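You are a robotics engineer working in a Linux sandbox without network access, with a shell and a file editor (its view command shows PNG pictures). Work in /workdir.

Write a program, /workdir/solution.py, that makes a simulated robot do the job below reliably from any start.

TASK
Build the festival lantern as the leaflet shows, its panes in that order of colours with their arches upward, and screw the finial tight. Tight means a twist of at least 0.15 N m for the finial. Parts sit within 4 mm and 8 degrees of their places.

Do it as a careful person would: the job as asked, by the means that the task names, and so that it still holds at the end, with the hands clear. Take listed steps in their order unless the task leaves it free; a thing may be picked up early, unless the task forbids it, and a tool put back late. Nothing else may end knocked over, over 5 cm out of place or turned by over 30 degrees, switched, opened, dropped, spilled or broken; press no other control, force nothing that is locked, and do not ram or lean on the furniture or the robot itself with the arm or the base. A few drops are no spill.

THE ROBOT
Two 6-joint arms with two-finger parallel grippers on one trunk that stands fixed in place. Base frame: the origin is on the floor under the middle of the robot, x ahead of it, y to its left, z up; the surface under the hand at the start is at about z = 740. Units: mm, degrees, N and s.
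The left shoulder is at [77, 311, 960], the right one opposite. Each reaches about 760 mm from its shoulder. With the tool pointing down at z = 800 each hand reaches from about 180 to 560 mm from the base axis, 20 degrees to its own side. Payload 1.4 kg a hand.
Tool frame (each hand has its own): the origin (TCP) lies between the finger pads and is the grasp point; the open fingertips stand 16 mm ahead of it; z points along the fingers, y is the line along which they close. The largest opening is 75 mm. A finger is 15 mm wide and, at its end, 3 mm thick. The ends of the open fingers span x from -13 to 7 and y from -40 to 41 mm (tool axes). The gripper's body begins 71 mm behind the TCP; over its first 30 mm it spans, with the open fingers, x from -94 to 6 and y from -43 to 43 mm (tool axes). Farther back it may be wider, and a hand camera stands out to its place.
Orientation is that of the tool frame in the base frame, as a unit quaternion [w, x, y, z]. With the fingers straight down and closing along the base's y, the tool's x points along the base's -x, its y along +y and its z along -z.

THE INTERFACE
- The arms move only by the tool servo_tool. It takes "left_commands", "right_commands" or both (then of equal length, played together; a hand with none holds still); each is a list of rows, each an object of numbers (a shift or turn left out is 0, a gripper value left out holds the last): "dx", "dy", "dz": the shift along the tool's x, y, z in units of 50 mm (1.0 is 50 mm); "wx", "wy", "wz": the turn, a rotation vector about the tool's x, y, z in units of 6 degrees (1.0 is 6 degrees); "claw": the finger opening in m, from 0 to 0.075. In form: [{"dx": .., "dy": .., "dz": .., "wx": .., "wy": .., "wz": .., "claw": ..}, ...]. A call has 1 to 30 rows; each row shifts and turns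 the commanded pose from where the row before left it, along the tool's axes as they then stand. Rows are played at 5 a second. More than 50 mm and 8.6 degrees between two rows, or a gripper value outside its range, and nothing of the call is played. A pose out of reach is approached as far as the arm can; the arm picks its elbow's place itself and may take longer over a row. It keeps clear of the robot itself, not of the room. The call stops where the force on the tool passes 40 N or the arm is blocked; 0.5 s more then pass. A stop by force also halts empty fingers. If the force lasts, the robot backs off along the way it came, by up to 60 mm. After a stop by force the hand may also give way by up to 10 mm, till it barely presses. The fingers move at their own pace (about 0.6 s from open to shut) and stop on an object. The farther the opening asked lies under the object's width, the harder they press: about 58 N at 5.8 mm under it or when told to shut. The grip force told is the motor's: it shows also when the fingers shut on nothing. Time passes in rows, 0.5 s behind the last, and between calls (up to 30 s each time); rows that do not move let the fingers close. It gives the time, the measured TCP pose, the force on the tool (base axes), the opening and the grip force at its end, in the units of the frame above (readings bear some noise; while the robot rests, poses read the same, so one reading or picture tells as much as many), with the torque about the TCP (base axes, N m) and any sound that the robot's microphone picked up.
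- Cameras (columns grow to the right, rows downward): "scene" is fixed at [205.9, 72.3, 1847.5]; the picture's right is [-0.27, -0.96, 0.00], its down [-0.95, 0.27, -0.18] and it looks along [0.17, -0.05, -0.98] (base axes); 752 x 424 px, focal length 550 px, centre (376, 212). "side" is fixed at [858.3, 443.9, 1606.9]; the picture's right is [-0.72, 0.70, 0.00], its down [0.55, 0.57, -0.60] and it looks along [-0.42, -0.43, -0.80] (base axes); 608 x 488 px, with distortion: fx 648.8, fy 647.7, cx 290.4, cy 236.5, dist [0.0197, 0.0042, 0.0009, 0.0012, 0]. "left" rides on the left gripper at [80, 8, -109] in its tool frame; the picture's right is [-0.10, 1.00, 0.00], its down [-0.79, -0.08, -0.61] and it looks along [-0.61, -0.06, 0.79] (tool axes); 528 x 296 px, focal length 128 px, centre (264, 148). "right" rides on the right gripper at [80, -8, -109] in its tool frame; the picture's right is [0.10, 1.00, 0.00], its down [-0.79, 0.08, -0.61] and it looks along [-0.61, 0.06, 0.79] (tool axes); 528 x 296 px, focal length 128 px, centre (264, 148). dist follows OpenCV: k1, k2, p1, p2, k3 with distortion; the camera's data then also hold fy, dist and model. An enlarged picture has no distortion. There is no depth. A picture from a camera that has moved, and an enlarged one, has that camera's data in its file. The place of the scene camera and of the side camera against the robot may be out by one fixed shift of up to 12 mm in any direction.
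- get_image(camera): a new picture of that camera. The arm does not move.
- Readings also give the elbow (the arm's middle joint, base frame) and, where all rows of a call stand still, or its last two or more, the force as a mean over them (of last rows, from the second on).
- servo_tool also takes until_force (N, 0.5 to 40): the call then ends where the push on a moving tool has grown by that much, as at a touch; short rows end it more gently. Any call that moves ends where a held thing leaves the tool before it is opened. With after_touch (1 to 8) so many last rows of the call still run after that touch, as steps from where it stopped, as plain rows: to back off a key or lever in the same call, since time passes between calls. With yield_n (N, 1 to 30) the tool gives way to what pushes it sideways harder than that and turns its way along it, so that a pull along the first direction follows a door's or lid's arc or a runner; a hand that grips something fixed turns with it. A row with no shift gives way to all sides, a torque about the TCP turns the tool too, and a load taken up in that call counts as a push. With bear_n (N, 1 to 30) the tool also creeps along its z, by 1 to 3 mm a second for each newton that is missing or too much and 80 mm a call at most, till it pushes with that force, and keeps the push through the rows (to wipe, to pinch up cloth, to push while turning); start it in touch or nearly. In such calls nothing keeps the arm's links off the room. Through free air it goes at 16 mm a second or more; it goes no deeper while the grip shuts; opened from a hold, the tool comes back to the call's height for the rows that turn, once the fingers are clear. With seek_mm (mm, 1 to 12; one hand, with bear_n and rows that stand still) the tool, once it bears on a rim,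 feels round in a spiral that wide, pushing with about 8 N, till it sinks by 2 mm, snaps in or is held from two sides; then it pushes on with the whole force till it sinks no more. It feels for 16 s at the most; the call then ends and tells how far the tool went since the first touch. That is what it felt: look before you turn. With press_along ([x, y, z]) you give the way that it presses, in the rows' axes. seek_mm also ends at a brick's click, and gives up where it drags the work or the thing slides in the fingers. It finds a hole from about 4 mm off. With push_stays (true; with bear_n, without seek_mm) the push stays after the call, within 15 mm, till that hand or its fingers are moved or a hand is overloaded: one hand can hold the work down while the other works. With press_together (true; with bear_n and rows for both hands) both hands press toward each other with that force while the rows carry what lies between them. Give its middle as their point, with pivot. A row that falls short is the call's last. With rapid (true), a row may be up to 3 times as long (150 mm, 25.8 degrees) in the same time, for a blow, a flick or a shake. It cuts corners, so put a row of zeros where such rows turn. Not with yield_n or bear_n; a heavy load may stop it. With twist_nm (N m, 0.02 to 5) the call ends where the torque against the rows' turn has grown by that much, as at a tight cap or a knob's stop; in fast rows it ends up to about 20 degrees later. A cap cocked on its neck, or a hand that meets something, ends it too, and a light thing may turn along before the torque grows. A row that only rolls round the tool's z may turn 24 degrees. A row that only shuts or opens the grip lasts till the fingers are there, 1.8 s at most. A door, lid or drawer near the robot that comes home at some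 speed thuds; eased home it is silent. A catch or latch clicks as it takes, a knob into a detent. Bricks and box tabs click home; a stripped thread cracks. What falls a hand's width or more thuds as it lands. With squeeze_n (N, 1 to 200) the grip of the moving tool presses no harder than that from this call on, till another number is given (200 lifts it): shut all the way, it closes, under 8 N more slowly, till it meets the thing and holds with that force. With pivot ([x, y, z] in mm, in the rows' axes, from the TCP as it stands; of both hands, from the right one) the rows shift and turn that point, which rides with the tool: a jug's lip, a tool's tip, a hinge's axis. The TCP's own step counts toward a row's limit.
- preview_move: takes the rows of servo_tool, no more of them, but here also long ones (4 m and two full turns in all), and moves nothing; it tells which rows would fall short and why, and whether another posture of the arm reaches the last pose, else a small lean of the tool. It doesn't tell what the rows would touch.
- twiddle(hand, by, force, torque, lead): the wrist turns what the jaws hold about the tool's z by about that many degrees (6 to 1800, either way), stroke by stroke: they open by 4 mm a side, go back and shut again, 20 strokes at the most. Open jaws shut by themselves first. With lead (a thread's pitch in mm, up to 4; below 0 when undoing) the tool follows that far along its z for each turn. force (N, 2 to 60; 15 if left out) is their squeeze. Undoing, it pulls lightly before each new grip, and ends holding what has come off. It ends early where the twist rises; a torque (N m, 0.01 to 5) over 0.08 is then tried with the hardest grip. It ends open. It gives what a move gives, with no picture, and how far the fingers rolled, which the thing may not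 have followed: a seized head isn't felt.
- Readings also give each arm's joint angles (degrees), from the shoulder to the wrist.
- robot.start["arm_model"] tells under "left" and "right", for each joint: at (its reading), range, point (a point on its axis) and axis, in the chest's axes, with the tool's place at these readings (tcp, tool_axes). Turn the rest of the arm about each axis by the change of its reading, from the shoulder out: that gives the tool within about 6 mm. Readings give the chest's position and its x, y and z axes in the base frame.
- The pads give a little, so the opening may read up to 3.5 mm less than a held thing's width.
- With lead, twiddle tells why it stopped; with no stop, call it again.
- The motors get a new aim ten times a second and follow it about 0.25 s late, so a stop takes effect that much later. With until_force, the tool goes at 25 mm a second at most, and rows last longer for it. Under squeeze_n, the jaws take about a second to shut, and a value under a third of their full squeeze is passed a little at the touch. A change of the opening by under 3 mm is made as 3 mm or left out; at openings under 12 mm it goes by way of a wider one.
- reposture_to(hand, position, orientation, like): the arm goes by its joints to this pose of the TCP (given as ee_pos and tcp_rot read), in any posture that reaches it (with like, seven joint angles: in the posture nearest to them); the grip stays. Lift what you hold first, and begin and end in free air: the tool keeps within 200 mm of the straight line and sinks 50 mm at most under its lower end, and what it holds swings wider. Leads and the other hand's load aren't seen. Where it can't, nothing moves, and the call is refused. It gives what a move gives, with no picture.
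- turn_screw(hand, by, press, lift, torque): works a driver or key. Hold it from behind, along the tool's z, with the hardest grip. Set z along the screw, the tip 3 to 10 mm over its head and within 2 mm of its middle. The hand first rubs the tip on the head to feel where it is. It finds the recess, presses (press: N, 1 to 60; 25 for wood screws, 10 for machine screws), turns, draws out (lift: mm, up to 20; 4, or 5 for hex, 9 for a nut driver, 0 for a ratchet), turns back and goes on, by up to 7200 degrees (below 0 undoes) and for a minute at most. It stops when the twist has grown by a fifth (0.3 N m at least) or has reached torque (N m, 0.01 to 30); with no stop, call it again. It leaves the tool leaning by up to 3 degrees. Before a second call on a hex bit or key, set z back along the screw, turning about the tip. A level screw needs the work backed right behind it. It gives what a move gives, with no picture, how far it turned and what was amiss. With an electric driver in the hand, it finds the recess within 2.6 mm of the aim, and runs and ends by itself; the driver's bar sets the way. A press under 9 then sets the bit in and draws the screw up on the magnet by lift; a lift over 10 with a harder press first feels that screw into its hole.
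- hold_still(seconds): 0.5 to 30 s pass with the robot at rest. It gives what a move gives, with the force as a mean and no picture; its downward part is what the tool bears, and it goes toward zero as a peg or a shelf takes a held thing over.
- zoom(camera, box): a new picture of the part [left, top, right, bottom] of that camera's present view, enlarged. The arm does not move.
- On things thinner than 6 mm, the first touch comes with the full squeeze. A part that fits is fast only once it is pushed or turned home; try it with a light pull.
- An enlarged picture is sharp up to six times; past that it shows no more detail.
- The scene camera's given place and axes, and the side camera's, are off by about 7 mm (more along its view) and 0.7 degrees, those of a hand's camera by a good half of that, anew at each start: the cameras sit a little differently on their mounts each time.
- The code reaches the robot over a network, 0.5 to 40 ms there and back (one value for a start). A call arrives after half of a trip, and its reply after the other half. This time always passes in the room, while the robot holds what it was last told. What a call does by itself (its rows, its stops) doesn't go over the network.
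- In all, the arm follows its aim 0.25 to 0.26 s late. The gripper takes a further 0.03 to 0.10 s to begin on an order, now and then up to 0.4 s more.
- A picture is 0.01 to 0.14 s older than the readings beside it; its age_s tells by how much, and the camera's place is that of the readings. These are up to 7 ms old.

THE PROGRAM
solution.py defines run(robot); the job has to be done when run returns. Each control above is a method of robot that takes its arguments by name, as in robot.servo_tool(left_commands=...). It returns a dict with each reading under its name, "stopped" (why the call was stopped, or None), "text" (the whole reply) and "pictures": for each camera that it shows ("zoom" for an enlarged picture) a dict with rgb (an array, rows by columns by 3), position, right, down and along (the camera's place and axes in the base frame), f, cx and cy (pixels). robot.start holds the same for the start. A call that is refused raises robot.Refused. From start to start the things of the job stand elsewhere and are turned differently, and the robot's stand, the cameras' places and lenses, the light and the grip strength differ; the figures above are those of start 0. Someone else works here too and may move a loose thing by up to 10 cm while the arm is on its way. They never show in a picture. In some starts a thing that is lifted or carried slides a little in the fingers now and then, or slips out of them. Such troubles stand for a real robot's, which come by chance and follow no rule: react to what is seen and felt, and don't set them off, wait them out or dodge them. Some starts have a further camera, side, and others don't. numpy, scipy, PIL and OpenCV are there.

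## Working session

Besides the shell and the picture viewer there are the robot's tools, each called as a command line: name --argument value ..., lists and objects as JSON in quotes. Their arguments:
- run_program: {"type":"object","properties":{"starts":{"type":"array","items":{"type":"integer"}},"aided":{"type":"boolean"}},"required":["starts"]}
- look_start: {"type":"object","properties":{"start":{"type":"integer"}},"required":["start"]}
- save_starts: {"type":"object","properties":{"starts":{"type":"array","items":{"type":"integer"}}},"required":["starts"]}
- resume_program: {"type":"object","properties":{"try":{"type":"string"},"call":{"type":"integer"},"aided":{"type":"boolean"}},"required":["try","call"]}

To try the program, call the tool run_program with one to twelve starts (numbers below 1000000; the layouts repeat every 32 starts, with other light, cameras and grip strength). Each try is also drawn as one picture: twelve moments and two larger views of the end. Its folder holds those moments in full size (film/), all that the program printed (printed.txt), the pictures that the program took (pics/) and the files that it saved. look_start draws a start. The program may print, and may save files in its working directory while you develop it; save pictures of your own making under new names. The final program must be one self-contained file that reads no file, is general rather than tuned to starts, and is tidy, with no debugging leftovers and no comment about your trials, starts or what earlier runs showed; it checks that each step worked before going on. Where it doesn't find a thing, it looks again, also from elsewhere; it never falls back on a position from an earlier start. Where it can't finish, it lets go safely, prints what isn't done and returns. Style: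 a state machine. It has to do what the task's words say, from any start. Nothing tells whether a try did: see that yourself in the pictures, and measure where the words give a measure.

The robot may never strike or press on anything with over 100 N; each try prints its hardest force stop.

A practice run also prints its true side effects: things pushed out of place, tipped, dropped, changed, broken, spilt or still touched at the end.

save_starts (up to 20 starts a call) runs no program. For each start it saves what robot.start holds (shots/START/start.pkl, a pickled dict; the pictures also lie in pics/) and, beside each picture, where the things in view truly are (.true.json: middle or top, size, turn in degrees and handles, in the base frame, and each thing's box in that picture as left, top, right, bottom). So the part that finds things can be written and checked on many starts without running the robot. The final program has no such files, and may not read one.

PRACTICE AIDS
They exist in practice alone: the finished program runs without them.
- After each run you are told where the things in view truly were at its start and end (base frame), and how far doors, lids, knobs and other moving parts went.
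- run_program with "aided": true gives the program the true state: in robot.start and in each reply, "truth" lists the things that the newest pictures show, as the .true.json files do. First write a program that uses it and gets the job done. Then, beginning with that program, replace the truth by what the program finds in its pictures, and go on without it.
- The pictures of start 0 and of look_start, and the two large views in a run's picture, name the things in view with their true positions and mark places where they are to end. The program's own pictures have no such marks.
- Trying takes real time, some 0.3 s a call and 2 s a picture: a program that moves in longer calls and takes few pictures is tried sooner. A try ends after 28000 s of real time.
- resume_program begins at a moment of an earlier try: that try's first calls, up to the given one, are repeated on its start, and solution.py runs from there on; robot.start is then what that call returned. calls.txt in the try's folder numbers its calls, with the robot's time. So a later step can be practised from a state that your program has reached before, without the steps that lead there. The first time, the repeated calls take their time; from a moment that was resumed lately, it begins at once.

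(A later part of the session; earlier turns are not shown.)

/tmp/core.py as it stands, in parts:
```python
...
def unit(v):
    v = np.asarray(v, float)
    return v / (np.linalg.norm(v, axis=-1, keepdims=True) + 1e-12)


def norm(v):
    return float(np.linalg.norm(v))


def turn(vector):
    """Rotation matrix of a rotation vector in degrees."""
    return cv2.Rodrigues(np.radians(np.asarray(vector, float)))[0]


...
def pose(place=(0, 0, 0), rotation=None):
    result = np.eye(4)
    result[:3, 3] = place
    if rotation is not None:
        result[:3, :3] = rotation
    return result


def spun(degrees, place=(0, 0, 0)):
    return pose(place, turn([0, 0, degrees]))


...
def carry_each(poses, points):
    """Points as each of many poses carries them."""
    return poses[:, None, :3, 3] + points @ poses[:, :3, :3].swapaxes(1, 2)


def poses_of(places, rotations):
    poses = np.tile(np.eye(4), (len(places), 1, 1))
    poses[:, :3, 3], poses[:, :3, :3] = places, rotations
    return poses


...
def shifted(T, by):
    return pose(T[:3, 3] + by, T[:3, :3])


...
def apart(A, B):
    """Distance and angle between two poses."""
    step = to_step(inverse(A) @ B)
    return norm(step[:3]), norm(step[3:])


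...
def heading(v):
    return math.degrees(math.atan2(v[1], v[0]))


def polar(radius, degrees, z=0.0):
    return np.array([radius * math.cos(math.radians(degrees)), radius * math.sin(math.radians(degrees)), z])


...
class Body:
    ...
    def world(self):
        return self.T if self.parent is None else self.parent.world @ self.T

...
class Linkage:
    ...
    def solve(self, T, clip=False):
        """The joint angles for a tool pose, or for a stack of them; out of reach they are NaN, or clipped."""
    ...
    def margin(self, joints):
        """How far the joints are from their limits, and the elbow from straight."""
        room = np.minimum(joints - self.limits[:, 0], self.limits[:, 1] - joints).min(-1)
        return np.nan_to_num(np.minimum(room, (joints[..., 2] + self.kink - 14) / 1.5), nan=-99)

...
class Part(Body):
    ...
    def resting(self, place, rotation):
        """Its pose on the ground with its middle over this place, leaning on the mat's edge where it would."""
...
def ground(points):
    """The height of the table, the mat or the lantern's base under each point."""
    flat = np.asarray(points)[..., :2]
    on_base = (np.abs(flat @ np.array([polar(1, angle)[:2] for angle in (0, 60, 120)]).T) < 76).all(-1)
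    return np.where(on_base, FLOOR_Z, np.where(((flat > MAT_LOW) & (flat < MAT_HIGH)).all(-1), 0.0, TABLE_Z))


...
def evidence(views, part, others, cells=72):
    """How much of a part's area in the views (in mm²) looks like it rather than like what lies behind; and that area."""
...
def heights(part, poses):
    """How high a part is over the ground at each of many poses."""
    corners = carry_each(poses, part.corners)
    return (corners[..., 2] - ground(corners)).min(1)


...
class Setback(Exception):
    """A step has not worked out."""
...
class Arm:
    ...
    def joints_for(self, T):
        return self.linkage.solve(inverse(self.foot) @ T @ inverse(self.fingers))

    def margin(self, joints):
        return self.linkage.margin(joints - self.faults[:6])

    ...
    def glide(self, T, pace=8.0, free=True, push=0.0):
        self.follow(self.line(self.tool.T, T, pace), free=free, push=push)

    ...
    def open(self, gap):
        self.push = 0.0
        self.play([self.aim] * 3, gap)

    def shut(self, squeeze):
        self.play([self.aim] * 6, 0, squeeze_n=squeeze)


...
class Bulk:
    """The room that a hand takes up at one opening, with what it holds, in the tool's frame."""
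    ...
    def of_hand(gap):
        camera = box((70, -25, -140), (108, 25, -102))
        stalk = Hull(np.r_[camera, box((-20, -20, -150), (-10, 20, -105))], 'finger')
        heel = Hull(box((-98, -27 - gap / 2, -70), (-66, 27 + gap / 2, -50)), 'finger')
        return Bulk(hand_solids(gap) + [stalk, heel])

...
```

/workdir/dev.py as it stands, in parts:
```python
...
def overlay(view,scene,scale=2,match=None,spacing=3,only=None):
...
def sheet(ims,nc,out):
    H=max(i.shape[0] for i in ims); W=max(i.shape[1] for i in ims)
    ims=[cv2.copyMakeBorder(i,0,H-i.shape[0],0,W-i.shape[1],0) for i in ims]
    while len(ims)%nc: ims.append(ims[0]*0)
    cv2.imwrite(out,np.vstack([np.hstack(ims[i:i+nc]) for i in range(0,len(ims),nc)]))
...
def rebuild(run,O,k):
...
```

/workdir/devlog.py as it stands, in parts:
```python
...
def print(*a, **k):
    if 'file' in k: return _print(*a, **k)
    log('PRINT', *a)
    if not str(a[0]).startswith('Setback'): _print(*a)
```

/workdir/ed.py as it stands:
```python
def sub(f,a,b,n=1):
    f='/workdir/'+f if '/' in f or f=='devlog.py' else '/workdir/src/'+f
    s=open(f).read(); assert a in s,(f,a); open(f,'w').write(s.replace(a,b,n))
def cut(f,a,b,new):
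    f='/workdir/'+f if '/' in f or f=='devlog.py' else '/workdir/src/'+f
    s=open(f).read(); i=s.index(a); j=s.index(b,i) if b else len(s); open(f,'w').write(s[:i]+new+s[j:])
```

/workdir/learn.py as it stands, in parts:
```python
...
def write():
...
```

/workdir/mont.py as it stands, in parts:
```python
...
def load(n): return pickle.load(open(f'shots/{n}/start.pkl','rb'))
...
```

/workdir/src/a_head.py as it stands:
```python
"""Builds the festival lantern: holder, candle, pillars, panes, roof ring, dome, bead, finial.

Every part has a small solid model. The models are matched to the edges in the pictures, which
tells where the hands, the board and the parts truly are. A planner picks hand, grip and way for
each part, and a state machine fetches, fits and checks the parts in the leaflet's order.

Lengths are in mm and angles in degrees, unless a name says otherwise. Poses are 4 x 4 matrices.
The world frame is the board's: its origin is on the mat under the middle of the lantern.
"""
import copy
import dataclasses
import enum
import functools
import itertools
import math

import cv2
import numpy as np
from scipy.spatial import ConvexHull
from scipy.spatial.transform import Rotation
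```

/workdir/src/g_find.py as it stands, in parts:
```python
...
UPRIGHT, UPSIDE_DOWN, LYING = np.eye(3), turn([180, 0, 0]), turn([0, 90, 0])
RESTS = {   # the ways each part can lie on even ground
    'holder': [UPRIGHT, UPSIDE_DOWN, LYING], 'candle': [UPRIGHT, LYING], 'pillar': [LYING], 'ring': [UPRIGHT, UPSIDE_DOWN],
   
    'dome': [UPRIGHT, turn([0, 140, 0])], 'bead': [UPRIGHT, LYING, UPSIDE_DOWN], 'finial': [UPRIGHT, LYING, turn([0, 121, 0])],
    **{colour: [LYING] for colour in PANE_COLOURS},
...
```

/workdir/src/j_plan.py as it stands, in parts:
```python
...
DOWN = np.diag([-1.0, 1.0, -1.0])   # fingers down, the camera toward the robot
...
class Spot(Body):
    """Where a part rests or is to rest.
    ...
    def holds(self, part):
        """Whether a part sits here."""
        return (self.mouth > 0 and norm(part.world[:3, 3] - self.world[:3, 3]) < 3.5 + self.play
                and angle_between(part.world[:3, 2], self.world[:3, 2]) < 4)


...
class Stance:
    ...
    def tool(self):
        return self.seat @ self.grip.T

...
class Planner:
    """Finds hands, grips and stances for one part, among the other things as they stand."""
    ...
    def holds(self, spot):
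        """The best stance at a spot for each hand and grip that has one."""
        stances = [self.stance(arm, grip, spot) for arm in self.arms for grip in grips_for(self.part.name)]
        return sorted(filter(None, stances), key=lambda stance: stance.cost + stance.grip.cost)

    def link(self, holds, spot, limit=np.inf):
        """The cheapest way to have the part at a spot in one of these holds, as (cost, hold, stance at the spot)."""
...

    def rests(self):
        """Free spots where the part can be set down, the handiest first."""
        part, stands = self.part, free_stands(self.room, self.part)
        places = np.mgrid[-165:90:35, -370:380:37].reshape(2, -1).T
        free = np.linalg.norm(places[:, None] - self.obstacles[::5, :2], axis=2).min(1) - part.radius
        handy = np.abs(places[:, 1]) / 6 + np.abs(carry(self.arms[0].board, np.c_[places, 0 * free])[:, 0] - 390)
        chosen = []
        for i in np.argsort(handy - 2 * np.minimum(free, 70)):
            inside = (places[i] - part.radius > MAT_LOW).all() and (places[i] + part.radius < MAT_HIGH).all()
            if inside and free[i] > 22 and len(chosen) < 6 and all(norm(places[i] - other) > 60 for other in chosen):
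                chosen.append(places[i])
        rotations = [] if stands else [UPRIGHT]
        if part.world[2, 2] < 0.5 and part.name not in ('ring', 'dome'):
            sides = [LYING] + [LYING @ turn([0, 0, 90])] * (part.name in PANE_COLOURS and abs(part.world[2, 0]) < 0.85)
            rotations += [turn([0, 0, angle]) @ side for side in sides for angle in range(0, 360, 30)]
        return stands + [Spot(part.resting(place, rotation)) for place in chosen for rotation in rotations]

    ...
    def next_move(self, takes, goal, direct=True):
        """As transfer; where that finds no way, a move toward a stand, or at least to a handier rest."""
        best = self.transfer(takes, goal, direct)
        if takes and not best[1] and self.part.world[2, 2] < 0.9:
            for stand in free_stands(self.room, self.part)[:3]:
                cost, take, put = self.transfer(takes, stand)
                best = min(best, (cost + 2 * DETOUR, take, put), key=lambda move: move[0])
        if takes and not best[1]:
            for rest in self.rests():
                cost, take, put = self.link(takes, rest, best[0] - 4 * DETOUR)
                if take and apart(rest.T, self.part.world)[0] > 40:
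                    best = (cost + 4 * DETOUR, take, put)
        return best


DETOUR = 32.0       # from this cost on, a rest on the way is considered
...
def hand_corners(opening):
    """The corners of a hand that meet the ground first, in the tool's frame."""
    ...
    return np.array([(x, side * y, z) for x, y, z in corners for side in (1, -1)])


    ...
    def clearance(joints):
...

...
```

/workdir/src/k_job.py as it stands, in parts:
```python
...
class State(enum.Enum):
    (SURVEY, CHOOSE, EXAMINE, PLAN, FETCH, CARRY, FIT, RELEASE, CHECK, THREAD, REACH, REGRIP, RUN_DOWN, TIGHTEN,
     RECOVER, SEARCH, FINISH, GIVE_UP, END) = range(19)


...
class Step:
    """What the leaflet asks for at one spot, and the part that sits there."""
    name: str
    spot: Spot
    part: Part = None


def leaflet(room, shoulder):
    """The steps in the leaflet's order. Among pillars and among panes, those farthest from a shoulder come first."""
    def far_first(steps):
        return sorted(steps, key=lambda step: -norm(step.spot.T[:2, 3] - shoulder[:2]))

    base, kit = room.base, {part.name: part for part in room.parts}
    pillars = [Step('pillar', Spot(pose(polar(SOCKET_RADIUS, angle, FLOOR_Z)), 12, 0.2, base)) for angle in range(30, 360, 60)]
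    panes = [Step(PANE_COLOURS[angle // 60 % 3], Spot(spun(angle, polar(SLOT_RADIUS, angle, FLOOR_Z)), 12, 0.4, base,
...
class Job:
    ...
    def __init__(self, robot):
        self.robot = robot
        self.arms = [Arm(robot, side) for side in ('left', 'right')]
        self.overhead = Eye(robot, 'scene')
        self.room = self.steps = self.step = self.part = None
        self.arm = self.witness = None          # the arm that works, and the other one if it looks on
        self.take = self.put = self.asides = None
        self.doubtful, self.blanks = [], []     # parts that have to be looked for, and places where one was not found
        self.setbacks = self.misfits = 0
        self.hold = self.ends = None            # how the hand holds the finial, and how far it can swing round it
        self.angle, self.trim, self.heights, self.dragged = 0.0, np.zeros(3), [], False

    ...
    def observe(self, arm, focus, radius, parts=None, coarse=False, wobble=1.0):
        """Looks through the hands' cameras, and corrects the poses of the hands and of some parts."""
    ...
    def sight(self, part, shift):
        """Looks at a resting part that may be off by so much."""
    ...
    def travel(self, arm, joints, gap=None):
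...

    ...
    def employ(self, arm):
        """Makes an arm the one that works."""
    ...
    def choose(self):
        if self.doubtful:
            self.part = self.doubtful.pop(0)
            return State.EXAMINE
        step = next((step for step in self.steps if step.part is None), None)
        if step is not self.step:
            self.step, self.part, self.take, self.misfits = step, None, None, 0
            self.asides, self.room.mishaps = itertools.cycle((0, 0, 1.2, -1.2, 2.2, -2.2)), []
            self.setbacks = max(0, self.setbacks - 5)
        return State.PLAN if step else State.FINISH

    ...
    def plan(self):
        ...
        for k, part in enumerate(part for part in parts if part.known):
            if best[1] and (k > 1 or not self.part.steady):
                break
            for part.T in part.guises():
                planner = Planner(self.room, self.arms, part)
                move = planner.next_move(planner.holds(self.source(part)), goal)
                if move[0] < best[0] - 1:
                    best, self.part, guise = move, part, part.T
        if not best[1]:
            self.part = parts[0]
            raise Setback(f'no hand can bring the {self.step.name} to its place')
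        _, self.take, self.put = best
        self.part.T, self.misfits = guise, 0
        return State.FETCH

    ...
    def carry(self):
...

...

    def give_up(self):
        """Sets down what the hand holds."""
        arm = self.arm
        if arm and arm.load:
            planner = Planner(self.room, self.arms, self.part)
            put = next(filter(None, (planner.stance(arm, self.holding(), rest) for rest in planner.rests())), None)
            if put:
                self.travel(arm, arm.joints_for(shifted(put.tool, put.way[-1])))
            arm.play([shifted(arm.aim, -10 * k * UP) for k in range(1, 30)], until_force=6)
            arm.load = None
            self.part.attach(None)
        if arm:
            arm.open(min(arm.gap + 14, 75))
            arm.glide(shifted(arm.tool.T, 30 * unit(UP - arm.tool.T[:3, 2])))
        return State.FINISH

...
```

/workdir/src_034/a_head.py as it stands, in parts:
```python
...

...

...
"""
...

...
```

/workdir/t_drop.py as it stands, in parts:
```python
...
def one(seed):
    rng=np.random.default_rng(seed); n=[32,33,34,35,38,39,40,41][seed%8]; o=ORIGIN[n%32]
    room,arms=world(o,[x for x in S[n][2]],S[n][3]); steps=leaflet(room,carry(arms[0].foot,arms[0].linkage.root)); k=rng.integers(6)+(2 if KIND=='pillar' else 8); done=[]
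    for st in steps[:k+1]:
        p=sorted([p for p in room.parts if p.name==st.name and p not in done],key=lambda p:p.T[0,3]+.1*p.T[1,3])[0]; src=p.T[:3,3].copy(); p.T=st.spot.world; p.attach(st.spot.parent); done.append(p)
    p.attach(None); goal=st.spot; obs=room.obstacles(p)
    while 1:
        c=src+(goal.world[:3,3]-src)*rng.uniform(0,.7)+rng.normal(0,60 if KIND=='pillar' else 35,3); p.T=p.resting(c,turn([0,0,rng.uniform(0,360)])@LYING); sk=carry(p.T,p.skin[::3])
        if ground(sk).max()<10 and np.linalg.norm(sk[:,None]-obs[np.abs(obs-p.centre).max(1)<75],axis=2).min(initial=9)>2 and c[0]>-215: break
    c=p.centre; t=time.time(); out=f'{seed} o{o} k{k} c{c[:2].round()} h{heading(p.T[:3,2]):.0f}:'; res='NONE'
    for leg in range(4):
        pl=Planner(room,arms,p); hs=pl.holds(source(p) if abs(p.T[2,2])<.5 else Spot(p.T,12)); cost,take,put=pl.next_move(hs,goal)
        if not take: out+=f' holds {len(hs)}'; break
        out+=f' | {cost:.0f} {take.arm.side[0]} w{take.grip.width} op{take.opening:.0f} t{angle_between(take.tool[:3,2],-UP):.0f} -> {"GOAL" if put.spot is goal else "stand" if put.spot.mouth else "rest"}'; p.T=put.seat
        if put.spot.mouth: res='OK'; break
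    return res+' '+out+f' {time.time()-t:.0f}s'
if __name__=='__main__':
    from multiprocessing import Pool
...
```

```bash
cd /workdir && export OMP_NUM_THREADS=1 OPENBLAS_NUM_THREADS=1; (FIRST=8 LAST=13 timeout 500 python3 t_plan.py 32 35 39 2>&1 | cut -c1-220 | head -60) & (timeout 500 python3 t_drop.py pane 0 24 2>&1 | cut -c1-200 | head -40 > /tmp/drop_pane.txt) ; wait; cat /tmp/drop_pane.txt
```

```text
== (465, -30)
pink [ 29. -50.] 16.7 w4 g[ 0. 14. 79.] | r t45 c3.2 m14 clr25.0,25.0 | r t45 c10.7 m54 clr25.0,3.3 rows 30 look [-187.  259.] 3s
green [57.  0.] 14.7 w4 g[ 0.  8. 79.] | l t40 c3.4 m26 clr25.0,25.0 | l t40 c9.6 m12 clr25.0,6.0 rows 29 look [-211. -240.] 2s
blue [-29. -49.] 6.8 w4 g[ 0.  0. 79.] | l t20 c2.0 m34 clr25.0,25.0 | l t20 c4.6 m15 clr25.0,12.2 rows 33 look [-244. -278.] 2s
blue [29. 50.] 6.1 w4 g[ 0.  0. 79.] | l t20 c2.3 m29 clr25.0,25.0 | l t20 c3.6 m22 clr25.0,12.2 rows 35 look [-211. -240.] 2s
green [-57.   0.] 6.1 w4 g[ 0.  0. 79.] | l t20 c2.3 m29 clr25.0,25.0 | l t20 c3.6 m29 clr25.0,12.1 rows 43 look [-164. -332.] 2s
pink [-29.  50.] 7.1 w4 g[ 0.  0. 79.] | l t20 c2.8 m25 clr25.0,25.0 | l t20 c4.1 m28 clr25.0,12.2 rows 26 look [-142. -287.] 1s
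== (565, 70)
green [57.  0.] 49.3 w47 g[-0.  0. 88.] | l t55 c0.9 m54 clr25.0,23.3 | l t65 c44.2 m47 clr25.0,4.8 rows 32 look [-149. -339.] 3s
pink [ 29. -50.] 50.7 w47 g[-0.  0. 88.] | l t55 c1.2 m30 clr25.0,23.4 | l t65 c45.3 m44 clr25.0,4.4 rows 32 look [-200. -249.] 3s
blue [29. 50.] 8.6 w4 g[ 0.  8. 79.] | l t35 c2.2 m39 clr25.0,25.0 | l t35 c4.8 m27 clr25.0,8.8 rows 37 look [-200. -249.] 3s
blue [-29. -49.] 10.2 w4 g[ 0.  8. 79.] | l t35 c4.0 m20 clr25.0,25.0 | l t35 c4.6 m30 clr25.0,8.8 rows 39 look [-232. -288.] 2s
pink [-100.  352.] 28.4 w47 g[ 1.  0. 88.] | l t45 c1.0 m39 clr25.0,23.3 | l t45 c0.8 m46 clr25.0,25.0 rows 8 look [-200. -249.] 2s REST
pink [-29.  50.] 6.5 w4 g[ 0.  0. 79.] | l t20 c1.8 m38 clr25.0,25.0 | l t20 c4.5 m19 clr25.0,12.2 rows 26 look [-129. -293.] 3s
green [-100.  352.] 28.4 w47 g[ 2.  0. 88.] | l t35 c1.0 m32 clr25.0,25.0 | l t35 c0.6 m58 clr25.0,25.0 rows 9 look [-200. -249.] 2s REST
green [-57.   0.] 7.0 w4 g[ 0.  0. 79.] | l t20 c1.8 m38 clr25.0,25.0 | l t20 c4.9 m18 clr25.0,12.1 rows 44 look [-149. -339.] 4s
== (515, -80)
pink [ 29. -50.] 13.3 w4 g[ 0.  8. 79.] | r t40 c5.6 m10 clr25.0,25.0 | r t40 c6.0 m45 clr25.0,6.5 rows 31 look [-184.  262.] 3s
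green [-100.  272.] 45.4 w4 g[ 0.  0. 79.] | l t0 c2.1 m29 clr25.0,25.0 | l t0 c1.5 m36 clr25.0,25.0 rows 13 look [-242. -209.] 3s REST
green [57.  0.] 25.8 w4 g[ 0. 14. 79.] | r t50 c2.0 m23 clr25.0,25.0 | r t50 c20.8 m11 clr25.0,2.0 rows 30 look [-184.  262.] 5s
blue [-29. -49.] 11.4 w4 g[ 0.  8. 79.] | l t40 c2.6 m34 clr25.0,25.0 | l t40 c7.0 m19 clr25.0,6.6 rows 33 look [-280. -242.] 1s
blue [29. 50.] 10.1 w4 g[ 0.  8. 79.] | l t35 c3.2 m22 clr25.0,25.0 | l t35 c5.3 m19 clr25.0,8.8 rows 29 look [-242. -209.] 1s
green [-57.   0.] 12.8 w4 g[ 0.  8. 79.] | l t35 c5.5 m12 clr25.0,25.0 | l t35 c5.7 m20 clr25.0,8.9 rows 32 look [ -23. -319.] 1s
pink [-100.  272.] 34.4 w47 g[ 3.  0. 87.] | l t25 c1.0 m33 clr25.0,25.0 | l t25 c0.6 m57 clr25.0,25.0 rows 9 look [-242. -209.] 1s REST
pink [-29.  50.] 13.3 w4 g[ 0.  8. 79.] | r t40 c5.6 m10 clr25.0,25.0 | r t40 c5.9 m48 clr25.0,6.5 rows 24 look [-213.  303.] 2s
multiprocessing.pool.RemoteTraceback: 
"""
Traceback (most recent call last):
  File "/workdir/t_drop.py", line 16, in one
    pl=Planner(room,arms,p); hs=pl.holds(source(p) if abs(p.T[2,2])<.5 else Spot(p.T,12)); cost,take,put=pl.next_move(hs,goal)
                                                                                                         ~~~~~~~~~~~~^^^^^^^^^
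  File "/tmp/core.py", line 1643, in next_move
    best = self.transfer(takes, goal, direct)
  File "/tmp/core.py", line 1633, in transfer
    for rest in self.rests() if puts else []:
                ~~~~~~~~~~^^
  File "/tmp/core.py", line 1624, in rests
    sides = [LYING] + [LYING @ turn([0, 0, 90])] * (part.name in PANE_COLOURS and abs(part.world[2, 0]) < 0.85)
                      ~~~~~~~~~~~~~~~~~~~~~~~~~~~^~~~~~~~~~~~~~~~~~~~~~~~~~~~~~~~~~~~~~~~~~~~~~~~~~~~~~~~~~~~~~
TypeError: can't multiply sequence by non-int of type 'numpy.bool'
"""

The above exception was the direct cause of the following exception:

Traceback (most recent call last):
  File "/workdir/t_drop.py", line 23, in <module>
    R=Pool(2).map(one,range(int(sys.argv[2]),int(sys.argv[3])),1); print('\n'.join(R)); print(sum(r[:2]=='OK' for r in R),len(R))
TypeError: can't multiply sequence by non-int of type 'numpy.bool'
```

```bash
cd /workdir && export OMP_NUM_THREADS=1 OPENBLAS_NUM_THREADS=1; python3 - <<'E'
from ed import *
sub('j_plan.py',"            sides = [LYING] + [LYING @ turn([0, 0, 90])] * (part.name in PANE_COLOURS and abs(part.world[2, 0]) < 0.85)\n",
"            on_edge = part.name in PANE_COLOURS and abs(part.world[2, 0]) < 0.85\n            sides = [LYING, LYING @ turn([0, 0, 90])] if on_edge else [LYING]\n")
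sub('g_find.py',"UPSIDE_DOWN],\n   \n","UPSIDE_DOWN],\n")
E
timeout 560 python3 t_drop.py pane 0 24 2>&1 | cut -c1-200 | head -40
```

```text
OK 0 o(465, -30) k13 c[106. 367.] h-77: | 121 l w47 op59 t10 -> rest | 43 l w47 op59 t20 -> stand 4s
OK 1 o(465, 20) k10 c[-106.   90.] h88: | 39 l w47 op59 t28 -> stand 1s
OK 2 o(465, -80) k13 c[ 99. 316.] h107: | 55 l w47 op59 t28 -> stand 1s
OK 3 o(565, 70) k12 c[-61. 274.] h-92: | 177 l w47 op55 t15 -> rest | 104 r w47 op59 t0 -> rest | 36 l w47 op59 t20 -> stand 6s
OK 4 o(515, 20) k12 c[-90.  98.] h179: | 125 r w47 op59 t34 -> rest | 46 l w47 op59 t28 -> stand 4s
OK 5 o(515, -80) k12 c[-69. 117.] h-103: | 114 l w47 op59 t45 -> rest | 41 r w47 op59 t20 -> stand 5s
OK 6 o(465, -80) k10 c[-172.  251.] h119: | 120 l w47 op59 t20 -> rest | 52 r w47 op59 t45 -> stand 4s
OK 7 o(415, -30) k13 c[ 97. 334.] h109: | 119 l w47 op59 t0 -> rest | 42 r w47 op59 t20 -> stand 5s
NONE 8 o(465, -30) k12 c[132. 282.] h92: holds 0 0s
OK 9 o(465, 20) k10 c[-98. 422.] h-77: | 43 l w47 op59 t19 -> stand 1s
NONE 10 o(465, -80) k12 c[-61. 140.] h98: holds 5 2s
NONE 11 o(565, 70) k8 c[ 18. 269.] h93: holds 0 0s
NONE 12 o(515, 20) k11 c[ 97. 144.] h59: holds 0 0s
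OK 13 o(515, -80) k13 c[104. 248.] h168: | 108 l w47 op59 t34 -> rest | 43 r w47 op59 t20 -> stand 4s
OK 14 o(465, -80) k8 c[-123.   88.] h-163: | 120 r w47 op59 t10 -> rest | 47 r w47 op59 t45 -> stand 3s
OK 15 o(415, -30) k13 c[  2. 397.] h-36: | 114 l w47 op59 t15 -> rest | 42 r w47 op59 t20 -> stand 4s
NONE 16 o(465, -30) k11 c[ 83. 123.] h-114: holds 0 0s
OK 17 o(465, 20) k12 c[121. 193.] h29: | 143 l w47 op59 t37 -> rest | 108 r w47 op59 t0 -> rest | 39 l w47 op59 t28 -> stand 7s
NONE 18 o(465, -80) k13 c[136. 372.] h66: holds 0 0s
NONE 19 o(565, 70) k11 c[ 26. 106.] h-37: holds 0 0s
OK 20 o(515, 20) k13 c[-17. 118.] h162: | 127 l w47 op59 t45 -> rest | 46 l w47 op59 t28 -> stand 4s
OK 21 o(515, -80) k9 c[-65. 149.] h95: | 115 l w47 op59 t20 -> rest | 56 r w47 op59 t20 -> stand 3s
NONE 22 o(465, -80) k12 c[122. 294.] h-74: holds 0 0s
NONE 23 o(415, -30) k8 c[-207.  155.] h156: | 144 r w47 op59 t8 -> rest | 139 r w47 op59 t0 -> rest | 139 r w47 op59 t0 -> rest | 139 r w47 op59 t0 -> rest 8s
15 24
```

```bash
cd /workdir && export OMP_NUM_THREADS=1 OPENBLAS_NUM_THREADS=1; cat ed.py; python3 - <<'E'
from ed import *
sub('a_head.py',"from scipy.spatial import ConvexHull","from scipy.spatial import ConvexHull, KDTree")
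sub('j_plan.py','''    def rests(self):
        """Free spots where the part can be set down, the handiest first."""
''','''    def unhandiness(self, places):
        """How far places on the table are from where both hands work best."""
        return np.abs(places[..., 1]) / 6 + np.abs(places[..., :2] @ self.arms[0].board[0, :2] + self.arms[0].board[0, 3] - 390)

    def rests(self, as_it_lies=False):
        """Free spots where the part can be set down, the handiest first: level, or else tilted as it lies now."""
''')
sub('j_plan.py','''        handy = np.abs(places[:, 1]) / 6 + np.abs(carry(self.arms[0].board, np.c_[places, 0 * free])[:, 0] - 390)
        chosen = []
        for i in np.argsort(handy - 2 * np.minimum(free, 70)):''','''        chosen = []
        for i in np.argsort(self.unhandiness(places) - 2 * np.minimum(free, 70)):''')
sub('j_plan.py','''        return stands + [Spot(part.resting(place, rotation))''','''        if as_it_lies:
            stands, rotations = [], [turn([0, 0, angle]) @ part.world[:3, :3] for angle in range(0, 360, 30)]
        return stands + [Spot(part.resting(place, rotation))''')
sub('j_plan.py','''        if takes and not best[1]:
            for rest in self.rests():
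                cost, take, put = self.link(takes, rest, best[0] - 4 * DETOUR)
                if take and apart(rest.T, self.part.world)[0] > 40:
                    best = (cost + 4 * DETOUR, take, put)
        return best
''','''        for as_it_lies in (False, True):
            for rest in self.rests(as_it_lies) if takes and not best[1] else []:
                cost, take, put = self.link(takes, rest, best[0] - 4 * DETOUR)
                if take and apart(rest.T, self.part.world)[0] > 40:
                    best = (cost + 4 * DETOUR, take, put)
        return best

    def nudges(self):
        """Pushes that shut fingers can give the resting part: (arm, the tool's pose at the start, its shift, the outcome)."""
        part, obstacles, bulks = self.part, KDTree(self.obstacles), [Bulk.of_hand(0)]
        skin = carry(part.world, part.skin)
        leeway = min(3.0, obstacles.query(skin[::3])[0].min()) - 1
        for arm in self.arms * 1200:
            along = polar(1, heading(part.world[:3, 2]) + 90 * RANDOM.integers(4) + RANDOM.uniform(-25, 25))
            aside = (skin - part.centre) @ np.cross(UP, along)
            band = skin[np.abs(aside - 0.75 * RANDOM.choice(aside)) < 4]
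            contact, length = band[(band @ along).argmin()], RANDOM.uniform(20, 75)
            tips = contact + np.outer(np.linspace(-14, length - 6, 5), along)
            tips[:, 2] = ground(tips).max() + 0.5
            azimuth = heading(contact - carry(arm.foot, arm.linkage.root)) + RANDOM.uniform(-60, 60)
            rotation = turn([0, 0, azimuth]) @ DOWN @ turn([0, -RANDOM.uniform(0, 60), 0]) @ turn([0, 0, RANDOM.normal(0, 45)])
            lowest = (hand_corners(0)[:4] @ rotation[2]).min()
            tools = poses_of(tips - (rotation @ [0.8, 0, 16]) * [1, 1, 0] - lowest * UP, rotation)
            joints = arm.joints_for(np.r_[[shifted(tools[0], 32 * unit(UP - rotation[:, 2]))], tools])
            if arm.margin(joints).min() < 4 or contact[2] < tips[0, 2] - 1:
                continue
            poses = pushed(part, contact, length * along)
            if heights(part, poses).min() < -1.5 or obstacles.query(carry_each(poses, part.skin[::3]))[0].min() < leeway:
                continue
            around = [np.r_[self.obstacles, skin]] * 2 + [self.obstacles] * 4
            rooms = (self.room.clearance(arm, posture, bulks, points) for posture, points in zip(joints, around))
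            if all(below > 0 and beside > 2 for below, beside in rooms):
                yield arm, tools[0], tips[-1] - tips[0], part.resting(carry(poses[-1], part.middle), poses[-1, :3, :3])

    def best_nudge(self):
        """The push after which the part is easiest to take, or None."""
        def merit(nudge):
            spot, place = Spot(nudge[-1]), carry(nudge[-1], self.part.middle)
            off_mat = np.maximum(np.r_[MAT_LOW - place[:2], place[:2] - MAT_HIGH] + 30, 0).max()
            free = np.linalg.norm(self.obstacles[:, :2] - place[:2], axis=1).min()
            return 40 * math.sqrt(len(self.holds(spot))) + min(free, 80) - self.unhandiness(place) / 3 - 2 * off_mat

        return max(itertools.islice(self.nudges(), 30), key=merit, default=None)


def pushed(part, contact, shift):
    """The poses through which a resting part slides when a point of it is pushed by a level shift."""
    poses, spread_of_weight = [part.world], 0.55 * part.radius
    for k in range(8):
        centre = carry(poses[-1], part.middle)
        lever = np.cross(UP, contact + shift * k / 8 - centre) / spread_of_weight
        step = np.linalg.solve(np.eye(3) + np.outer(lever, lever), shift / 8)
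        poses.append(spun(math.degrees(lever @ step / spread_of_weight), centre + step) @ pose(-centre) @ poses[-1])
    return np.array(poses[1:])
''')
sub('k_job.py','''    (SURVEY, CHOOSE, EXAMINE, PLAN, FETCH, CARRY, FIT, RELEASE, CHECK, THREAD, REACH, REGRIP, RUN_DOWN, TIGHTEN,
     RECOVER, SEARCH, FINISH, GIVE_UP, END) = range(19)''','''    (SURVEY, CHOOSE, EXAMINE, PLAN, FETCH, CARRY, FIT, RELEASE, CHECK, THREAD, REACH, REGRIP, RUN_DOWN, TIGHTEN,
     RECOVER, SEARCH, NUDGE, FINISH, GIVE_UP, END) = range(20)''')
sub('k_job.py','''    part: Part = None

''','''    part: Part = None
    delays: int = 0     # how often it has been left for later

    @property
    def turn(self):
        """Sorts the steps as the leaflet does, and among pillars or panes puts those last that have been left."""
        kind = 'pane' if self.name in PANE_COLOURS else self.name
        return ('holder', 'candle', 'pillar', 'pane', 'ring', 'dome', 'bead', 'finial').index(kind), self.delays

''')
sub('k_job.py',"        self.setbacks = self.misfits = 0\n","        self.setbacks = self.misfits = self.progress = 0\n")
sub('k_job.py','''        step = next((step for step in self.steps if step.part is None), None)
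        if step is not self.step:''','''        done = sum(step.part is not None for step in self.steps)
        if done > self.progress:
            self.progress, self.setbacks = done, max(0, self.setbacks - 5)
        step = min((step for step in self.steps if step.part is None), key=lambda step: step.turn, default=None)
        if step is not self.step:''')
sub('k_job.py',"            self.setbacks = max(0, self.setbacks - 5)\n        return State.PLAN","        return State.PLAN")
sub('k_job.py','''        if not best[1]:
            self.part = parts[0]
            raise Setback(f'no hand can bring the {self.step.name} to its place')
''','''        if best[0] > 3 * DETOUR:
            self.step.delays += 1
            if self.step.delays == 1:
                return State.CHOOSE
        if not best[1]:
            self.part = parts[0]
            return State.NUDGE
''')
sub('k_job.py','''    def give_up(self):''','''    def nudge(self):
        """Pushes a part that no hand can take to where one can."""
        part = self.part
        nudge = None if part.steady else Planner(self.room, self.arms, part).best_nudge()
        if not nudge:
            raise Setback(f'no hand can bring the {part.name} to its place')
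        arm, start, shift, outcome = nudge
        back = 32 * unit(UP - start[:3, 2])
        self.employ(arm)
        arm.shut(15)
        self.travel(arm, arm.joints_for(shifted(start, back)))
        self.sight(part, 1.5)
        arm.glide(shifted(start, 4 * UP))
        self.observe(arm, part.centre, part.radius + 25)
        arm.glide(start, 4, False)
        arm.glide(shifted(start, shift), 5, False)
        part.T = outcome
        arm.glide(shifted(arm.tool.T, back - 5 * unit(shift)))
        self.setbacks += 1
        return State.EXAMINE

    def give_up(self):''')
s=open('t_drop.py').read()
s=s.replace("for leg in range(4):","for leg in range(7):").replace("        if not take: out+=f' holds {len(hs)}'; break\n","""        if not take:
            out+=f' holds {len(hs)}'; nd=pl.best_nudge()
            if not nd: break
            p.T=nd[-1]; out+=f' NUDGE {nd[0].side[0]} c{p.centre[:2].round()} h{heading(p.T[:3,2]):.0f}'; continue
""").replace("range(int(sys.argv[2]),int(sys.argv[3]))","eval(sys.argv[2])")
open('t_drop.py','w').write(s)
E
timeout 560 python3 t_drop.py pane "[8,10,11,12,16,18,19,22]" 2>&1 | cut -c1-260 | tail -20;  timeout 560 python3 t_drop.py pillar "[2,3,10,35]" 2>&1 | cut -c1-260 | tail
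```

```text
def sub(f,a,b,n=1):
    f='/workdir/'+f if '/' in f or f=='devlog.py' else '/workdir/src/'+f
    s=open(f).read(); assert a in s,(f,a); open(f,'w').write(s.replace(a,b,n))
def cut(f,a,b,new):
    f='/workdir/'+f if '/' in f or f=='devlog.py' else '/workdir/src/'+f
    s=open(f).read(); i=s.index(a); j=s.index(b,i) if b else len(s); open(f,'w').write(s[:i]+new+s[j:])
OK 8 o(465, -30) k12 c[132. 282.] h92: holds 0 NUDGE l c[146. 306.] h129 | 145 l w47 op59 t46 -> rest | 115 r w47 op59 t10 -> rest | 42 l w47 op59 t20 -> stand 9s
OK 10 o(465, -80) k12 c[-61. 140.] h98: holds 5 NUDGE l c[-69. 108.] h83 holds 9 NUDGE l c[-76.  92.] h52 | 40 l w47 op59 t20 -> stand 22s
NONE 11 o(565, 70) k8 c[ 18. 269.] h93: holds 0 3s
OK 12 o(515, 20) k11 c[ 97. 144.] h59: holds 0 NUDGE l c[118. 135.] h12 | 147 l w47 op59 t45 -> rest | 115 r w47 op59 t0 -> rest | 46 l w47 op59 t28 -> stand 10s
OK 16 o(465, -30) k11 c[ 83. 123.] h-114: holds 0 NUDGE l c[ 96. 118.] h-88 | 145 l w47 op59 t45 -> rest | 115 r w47 op59 t10 -> rest | 42 l w47 op59 t20 -> stand 13s
NONE 18 o(465, -80) k13 c[136. 372.] h66: holds 0 NUDGE l c[123. 341.] h59 holds 7 NUDGE l c[116. 311.] h60 holds 6 NUDGE l c[100. 291.] h56 holds 9 NUDGE l c[103. 318.] h61 holds 9 NUDGE l c[106. 374.] h63 holds 11 NUDGE l c[ 91. 384.] h76 holds 12 NUDGE l c[
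OK 19 o(565, 70) k11 c[ 26. 106.] h-37: holds 0 NUDGE l c[19. 98.] h-11 holds 0 NUDGE l c[ 61. 125.] h-60 | 145 l w47 op59 t45 -> rest | 111 r w47 op59 t0 -> rest | 38 l w47 op59 t20 -> stand 13s
OK 22 o(465, -80) k12 c[122. 294.] h-74: holds 0 NUDGE l c[131. 301.] h-55 | 113 l w47 op59 t43 -> rest | 37 r w47 op59 t20 -> stand 8s
6 8
OK 2 o(465, -80) k7 c[63. 72.] h-39: holds 4 NUDGE l c[94. 37.] h-40 | 48 r w7.8 op44 t35 -> GOAL 38s
OK 3 o(565, 70) k6 c[57. 81.] h156: holds 0 NUDGE l c[94. 66.] h148 | 50 l w14.4 op35 t48 -> GOAL 8s
NONE 10 o(465, -80) k6 c[ 77. 135.] h-63: holds 7 NUDGE l c[114. 142.] h-22 holds 16 NUDGE l c[104.  93.] h-30 holds 18 NUDGE l c[94. 86.] h-6 holds 25 NUDGE l c[ 93. 104.] h12 holds 30 NUDGE l c[ 72. 132.] h36 holds 39 NUDGE l c[ 92. 141.] h37 holds 41 NUDGE 
NONE 35 o(565, 70) k2 c[133.  23.] h11: holds 0 2s
2 4
```

```bash
cd /workdir && export OMP_NUM_THREADS=1 OPENBLAS_NUM_THREADS=1; python3 - <<'E'
from ed import *
cut('j_plan.py',"        places = np.mgrid[-165:90:35","        rotations = [] if stands",'''        obstacles, places = KDTree(self.obstacles[:, :2]), np.mgrid[-170:110:20, -560:400:20].reshape(2, -1).T
        around = places[:, None] + part.radius * np.array([(-1, -1), (-1, 1), (1, -1), (1, 1)])
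        free, chosen = obstacles.query(places)[0] - part.radius, []
        even = (np.ptp(ground(around), axis=1) == 0) & (free > 12 - 0.5 * part.radius)
        for place in places[even][np.argsort((self.unhandiness(places) - 2 * np.minimum(free, 60))[even])]:
            if len(chosen) < 6 and all(norm(place - other) > 60 for other in chosen):
                chosen.append(place)
''')
sub('j_plan.py',"        return stands + [Spot(part.resting(place, rotation)) for place in chosen for rotation in rotations]",
'''        poses = [part.resting(place, rotation) for place in chosen for rotation in rotations]
        return stands + [Spot(T) for T in poses if obstacles.query(carry(T, part.skin[::3])[:, :2])[0].min() > 12]''')
E
timeout 570 python3 t_drop.py pane "[18,23,3,10,17]" 2>&1 | cut -c1-260 | tail -20;  timeout 560 python3 t_drop.py pillar "[2,10]" 2>&1 | cut -c1-260 | tail
```

```text
OK 18 o(465, -80) k13 c[136. 372.] h66: holds 0 NUDGE l c[125. 356.] h58 | 114 l w47 op59 t42 -> rest | 39 r w47 op59 t20 -> stand 8s
NONE 23 o(415, -30) k8 c[-207.  155.] h156: | 143 l w47 op59 t8 -> rest | 138 r w47 op59 t0 -> rest | 138 r w47 op59 t0 -> rest | 138 r w47 op59 t0 -> rest | 138 r w47 op59 t0 -> rest | 138 r w47 op59 t0 -> rest | 138 r w47 op59 t0 -> rest 13s
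OK 3 o(565, 70) k12 c[-61. 274.] h-92: | 138 l w47 op55 t15 -> rest | 35 l w47 op59 t20 -> stand 4s
OK 10 o(465, -80) k12 c[-61. 140.] h98: | 123 l w47 op59 t34 -> rest | 37 r w47 op59 t20 -> stand 6s
OK 17 o(465, 20) k12 c[121. 193.] h29: | 117 l w47 op59 t22 -> rest | 38 l w47 op59 t20 -> stand 4s
4 5
OK 2 o(465, -80) k7 c[63. 72.] h-39: | 57 r w9 op25 t22 -> rest | 9 l w14.4 op30 t48 -> GOAL 13s
OK 10 o(465, -80) k6 c[ 77. 135.] h-63: | 51 l w14.4 op35 t22 -> rest | 10 r w14.4 op30 t48 -> GOAL 11s
2 2
```

```bash
cd /workdir && export OMP_NUM_THREADS=1 OPENBLAS_NUM_THREADS=1; cat > t_bel.py <<'E'
from dev import *
def one(run):
    O=pickle.load(open(f'runs/{run}/obs.pkl','rb')); out=[]; n=0
    for k in range(8,len(O),5):
        try: vs,scene,parts=rebuild(run,O,k)
        except Exception as e: continue
        for p in parts:
            others=[b for b in scene if b is not p]; good,area=evidence(vs[:1],p,others,40); sc=vs[0].f/norm(p.centre-vs[0].camera.world[:3,3])
            if area>max(700,120/sc**2):
                n+=1
                if good<0.0*area: out.append(f'{run} o{O[k]["n"]} {p.name} {p.centre.round()} {good/area:.2f} area {area:.0f}')
    return f'{run} n={n} low={len(out)}\n'+'\n'.join(out[:14])
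if __name__=='__main__':
    from multiprocessing import Pool
    print('\n'.join(Pool(2).map(one,sys.argv[1:])))
E
ls runs/034_start39 | grep -v '^o[0-9]' | grep -v '^ck' ; timeout 570 python3 t_bel.py 034_start39 034_start41 034_start35 034_start34 | cut -c1-200
```

```text
calls.txt
film
film.png
log.txt
obs.pkl
pics
printed.txt
solution.py
034_start39 n=526 low=8
034_start39 o39 blue [-25. 272.  43.] -0.04 area 947
034_start39 o44 blue [-25. 272.  43.] -0.23 area 1054
034_start39 o84 blue [-25. 272.  43.] -0.10 area 1805
034_start39 o84 green [-25. 352.  43.] -0.03 area 1803
034_start39 o134 blue [-25. 272.  43.] -0.01 area 1339
034_start39 o149 pillar [ 0. 69. 69.] -0.10 area 1260
034_start39 o174 pillar [ 57. -32.  69.] -0.05 area 1409
034_start39 o274 pillar [-57.  33.  69.] -0.03 area 1113
034_start41 n=147 low=8
034_start41 o34 blue [-100.  352.   43.] -0.40 area 1539
034_start41 o39 blue [-100.  352.   43.] -0.45 area 1520
034_start41 o44 blue [-100.  352.   43.] -0.46 area 1511
034_start41 o49 blue [-100.  352.   43.] -0.54 area 1420
034_start41 o54 blue [-100.  352.   43.] -0.39 area 1485
034_start41 o99 blue [-100.  352.   43.] -0.35 area 1351
034_start41 o109 blue [-100.  352.   43.] -0.49 area 1344
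034_start41 o114 blue [-100.  352.   43.] -0.43 area 1350
034_start35 n=481 low=2
034_start35 o274 green [-98. 170.  43.] -0.41 area 748
034_start35 o289 green [-99. 169.  43.] -0.41 area 757
034_start34 n=215 low=7
034_start34 o54 blue [-100.  352.   43.] -0.15 area 1029
034_start34 o59 blue [-100.  352.   43.] -0.22 area 1188
034_start34 o64 blue [-25. 272.  43.] -0.00 area 1834
034_start34 o64 green [-25. 352.  43.] -0.14 area 1794
034_start34 o74 green [-25. 352.  43.] -0.04 area 1388
034_start34 o84 green [-25. 352.  43.] -0.12 area 1545
034_start34 o89 green [-25. 352.  43.] -0.11 area 1583
```

```bash
cd /workdir && export OMP_NUM_THREADS=1 OPENBLAS_NUM_THREADS=1; cat src/b2_colours.py | cut -c1-170 | grep -v "^    ('" ; python3 - <<'E'
from dev import *
ims=[]
for run,k in (('034_start41',48),('034_start39',83),('034_start35',273)):
    O=pickle.load(open(f'runs/{run}/obs.pkl','rb')); vs,scene,parts=rebuild(run,O,k)
    ims.append(overlay(vs[0],scene,2,only=parts,spacing=4))
sheet(ims,1,'v/a.png')
E
```

```text
# ---------------------------------------------------------------------------- colours

# Each material has two typical looks, relative to the blue mat in the same picture:
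# (share, mean, deviations, correlations) of the logarithms of red / green, blue / green and green.
COLOURS = {
    'other': [(0.50, (0.160, -0.200, -0.60), (0.150, 0.150, 0.60), (-0.60, 0.00, 0.00)),
              (0.50, (0.150, -0.200, 0.45), (0.070, 0.090, 0.35), (-0.60, 0.00, 0.00))],
    'mat': [(0.11, (0.004, -0.011, -0.61), (0.022, 0.024, 0.18), (-0.21, -0.11, 0.12)),
            (0.89, (-0.000, 0.001, -0.02), (0.018, 0.019, 0.13), (-0.24, -0.08, 0.07))],
    'table': [(0.04, (0.253, -0.346, -0.51), (0.032, 0.054, 0.23), (-0.77, 0.01, 0.02)),
              (0.96, (0.250, -0.341, 0.22), (0.021, 0.025, 0.17), (-0.46, -0.56, 0.36))],
    'board': [(0.60, (0.290, -0.400, -1.00), (0.040, 0.060, 0.30), (-0.30, 0.00, 0.00)),
              (0.40, (0.280, -0.380, -0.30), (0.040, 0.060, 0.30), (-0.30, 0.00, 0.00))],
    'wood': [(0.54, (0.520, -0.418, -0.48), (0.054, 0.063, 0.21), (-0.78, 0.46, -0.21)),
             (0.46, (0.442, -0.326, -0.26), (0.077, 0.063, 0.21), (-0.90, -0.62, 0.54))],
    'wood side': [(0.74, (0.554, -0.344, -1.16), (0.055, 0.082, 0.23), (-0.63, -0.07, -0.24)),
                  (0.26, (0.395, -0.165, -1.01), (0.103, 0.072, 0.30), (-0.76, -0.48, 0.13))],
    'bore': [(0.60, (0.540, -0.320, -2.10), (0.160, 0.150, 0.40), (-0.50, 0.30, -0.40)),
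             (0.40, (0.550, -0.450, -1.40), (0.140, 0.250, 0.35), (-0.50, 0.00, 0.00))],
    'brass': [(0.84, (0.355, -0.907, 0.16), (0.046, 0.088, 0.25), (-0.82, -0.76, 0.62)),
              (0.16, (0.059, -0.282, 0.85), (0.041, 0.191, 0.11), (-0.59, -0.08, 0.09))],
    'brass side': [(0.18, (0.841, -1.171, -1.51), (0.163, 0.263, 0.36), (0.54, -0.76, -0.84)),
                   (0.82, (0.696, -1.190, -0.86), (0.115, 0.201, 0.29), (-0.76, -0.64, 0.44))],
    'gilt': [(0.24, (0.408, -0.813, -0.51), (0.175, 0.174, 0.21), (-0.60, -0.21, 0.05)),
             (0.76, (0.359, -0.862, -0.10), (0.069, 0.181, 0.32), (-0.80, -0.65, 0.44))],
    'outer gilt': [(0.63, (0.630, -1.440, -0.62), (0.070, 0.250, 0.31), (-0.30, -0.20, 0.00)),
                   (0.37, (0.200, -0.550, -0.55), (0.080, 0.170, 0.31), (-0.70, 0.00, 0.00))],
    'inner gilt': [(0.37, (0.570, -1.750, -0.70), (0.045, 0.270, 0.39), (-0.40, -0.30, 0.00)),
                   (0.63, (0.510, -1.510, -0.34), (0.045, 0.260, 0.39), (-0.60, -0.30, 0.00))],
    'frame': [(0.06, (0.183, -0.413, -0.21), (0.449, 0.273, 0.44), (0.53, -0.41, 0.04)),
              (0.94, (0.316, -0.687, 0.00), (0.035, 0.097, 0.18), (-0.55, -0.41, 0.17))],
    'flame': [(0.52, (0.479, -0.949, -0.17), (0.018, 0.048, 0.21), (-0.23, -0.18, 0.02)),
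              (0.48, (0.416, -0.835, 0.23), (0.045, 0.146, 0.26), (-0.67, -0.11, -0.52))],
    'stand': [(0.56, (0.293, -0.363, -0.95), (0.036, 0.054, 0.21), (-0.61, -0.16, 0.09)),
              (0.44, (0.279, -0.347, -0.61), (0.054, 0.078, 0.34), (-0.89, -0.29, 0.24))],
    'finger': [(0.92, (0.159, -0.178, -0.79), (0.032, 0.044, 0.19), (-0.55, -0.09, -0.11)),
               (0.08, (0.141, -0.183, 0.13), (0.084, 0.115, 0.34), (-0.97, 0.02, -0.07))],
    'wax': [(0.29, (0.210, -0.342, -0.11), (0.020, 0.027, 0.24), (-0.38, -0.19, 0.17)),
            (0.71, (0.183, -0.310, 0.55), (0.019, 0.026, 0.23), (-0.48, -0.57, 0.65))],
    'bead': [(0.30, (0.146, -0.193, 0.21), (0.027, 0.044, 0.26), (-0.73, -0.04, -0.10)),
             (0.70, (0.126, -0.181, 0.70), (0.022, 0.021, 0.13), (-0.40, -0.36, 0.14))],
    'red': [(0.69, (1.286, -0.098, -0.77), (0.143, 0.052, 0.19), (0.68, -0.72, -0.46)),
            (0.31, (0.901, -0.145, -0.56), (0.246, 0.054, 0.45), (0.11, -0.83, 0.11))],
    'pink': [(0.43, (0.608, 0.074, -0.39), (0.117, 0.071, 0.19), (0.76, -0.42, -0.31)),
             (0.57, (0.669, -0.000, -0.34), (0.108, 0.088, 0.21), (0.73, -0.73, -0.50))],
    'blue': [(0.29, (-0.161, 0.447, -0.79), (0.139, 0.112, 0.18), (-0.87, 0.22, -0.24)),
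             (0.71, (0.028, 0.194, -0.44), (0.085, 0.128, 0.26), (-0.80, 0.39, -0.61))],
    'green': [(0.33, (-0.545, -0.625, -0.46), (0.298, 0.103, 0.13), (0.36, 0.14, 0.30)),
              (0.67, (-0.166, -0.448, -0.28), (0.148, 0.114, 0.21), (0.03, 0.59, 0.17))],
}
USUAL_MAT = np.array([-0.05, 0.085, 4.65])
MATERIAL = {name: number for number, name in enumerate(COLOURS)}
LOOK_SHARE, LOOK_MEAN, LOOK_DEVIATION, LOOK_CORRELATION = (
    np.array([[look[k] for look in looks] for looks in COLOURS.values()]) for k in range(4))
LOOK_SPREAD = LOOK_DEVIATION[..., None] * np.linalg.cholesky(
    np.insert(LOOK_CORRELATION, 0, 1.0, -1)[..., [[0, 1, 2], [1, 0, 3], [2, 3, 0]]])
LOOK_WHITEN = np.linalg.inv(LOOK_SPREAD)
LOOK_PEAK = np.log(LOOK_SHARE * np.linalg.det(LOOK_WHITEN)) + 2.0


def colour_of(rgb):
    """Two colour ratios and the brightness, all as logarithms."""
    logs = np.log(np.asarray(rgb, np.float32) + 6.0)
    return np.stack([logs[..., 0] - logs[..., 1], logs[..., 2] - logs[..., 1], logs[..., 1]], -1)


def mat_colour(rgb):
    """The colour of the blue mat in a picture, which serves as its white balance; None if too little shows."""
    colour = colour_of(cv2.blur(rgb, (5, 5))[::3, ::3]).reshape(-1, 3)
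    blue = colour[:, 1] - colour[:, 0]
    colour = colour[(blue > -0.02) & (blue < 0.42) & (colour[:, 1] > 0.0) & (np.abs(colour[:, 2] - 4.55) < 0.55)]
    if len(colour) < 300:
        return None
    return np.median(colour[colour[:, 2] >= np.median(colour[:, 2])], 0)


def likelihood(colour, material):
    """How well colours (relative to the mat's) suit materials, as a logarithm; 0 is no better than chance."""
    off = np.einsum('...ij,...j->...i', LOOK_WHITEN[material], colour[..., None, :] - LOOK_MEAN[material])
    return np.maximum((LOOK_PEAK[material] - 3.5 * np.log1p((off ** 2).sum(-1) / 4.0)).max(-1), 0.0)


def vote(colour, material, other):
    """From 1, where a colour speaks for a material, to -1, where it speaks for the other."""
    return np.tanh((likelihood(colour, material) - likelihood(colour, other)) / 2)


def distinct_pairs():
    """Which two materials differ enough for the edge between them to show."""
    numbers = np.arange(len(COLOURS))
    typical = LOOK_MEAN[:, :, None] + 1.5 * np.r_[np.eye(3), -np.eye(3)] @ LOOK_SPREAD.swapaxes(-1, -2)
    votes = vote(typical[:, None], numbers[:, None, None, None], numbers[:, None, None])
    clarity = (votes.mean(-1) * LOOK_SHARE[:, None]).sum(-1)
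    return clarity + clarity.T > 1.5


DISTINCT = distinct_pairs()
LIKE_THE_ROOM = [MATERIAL['table'], MATERIAL['bead']]   # the table ends anywhere, and the leaflet is white
DISTINCT[LIKE_THE_ROOM, MATERIAL['other']] = DISTINCT[MATERIAL['other'], LIKE_THE_ROOM] = False
```

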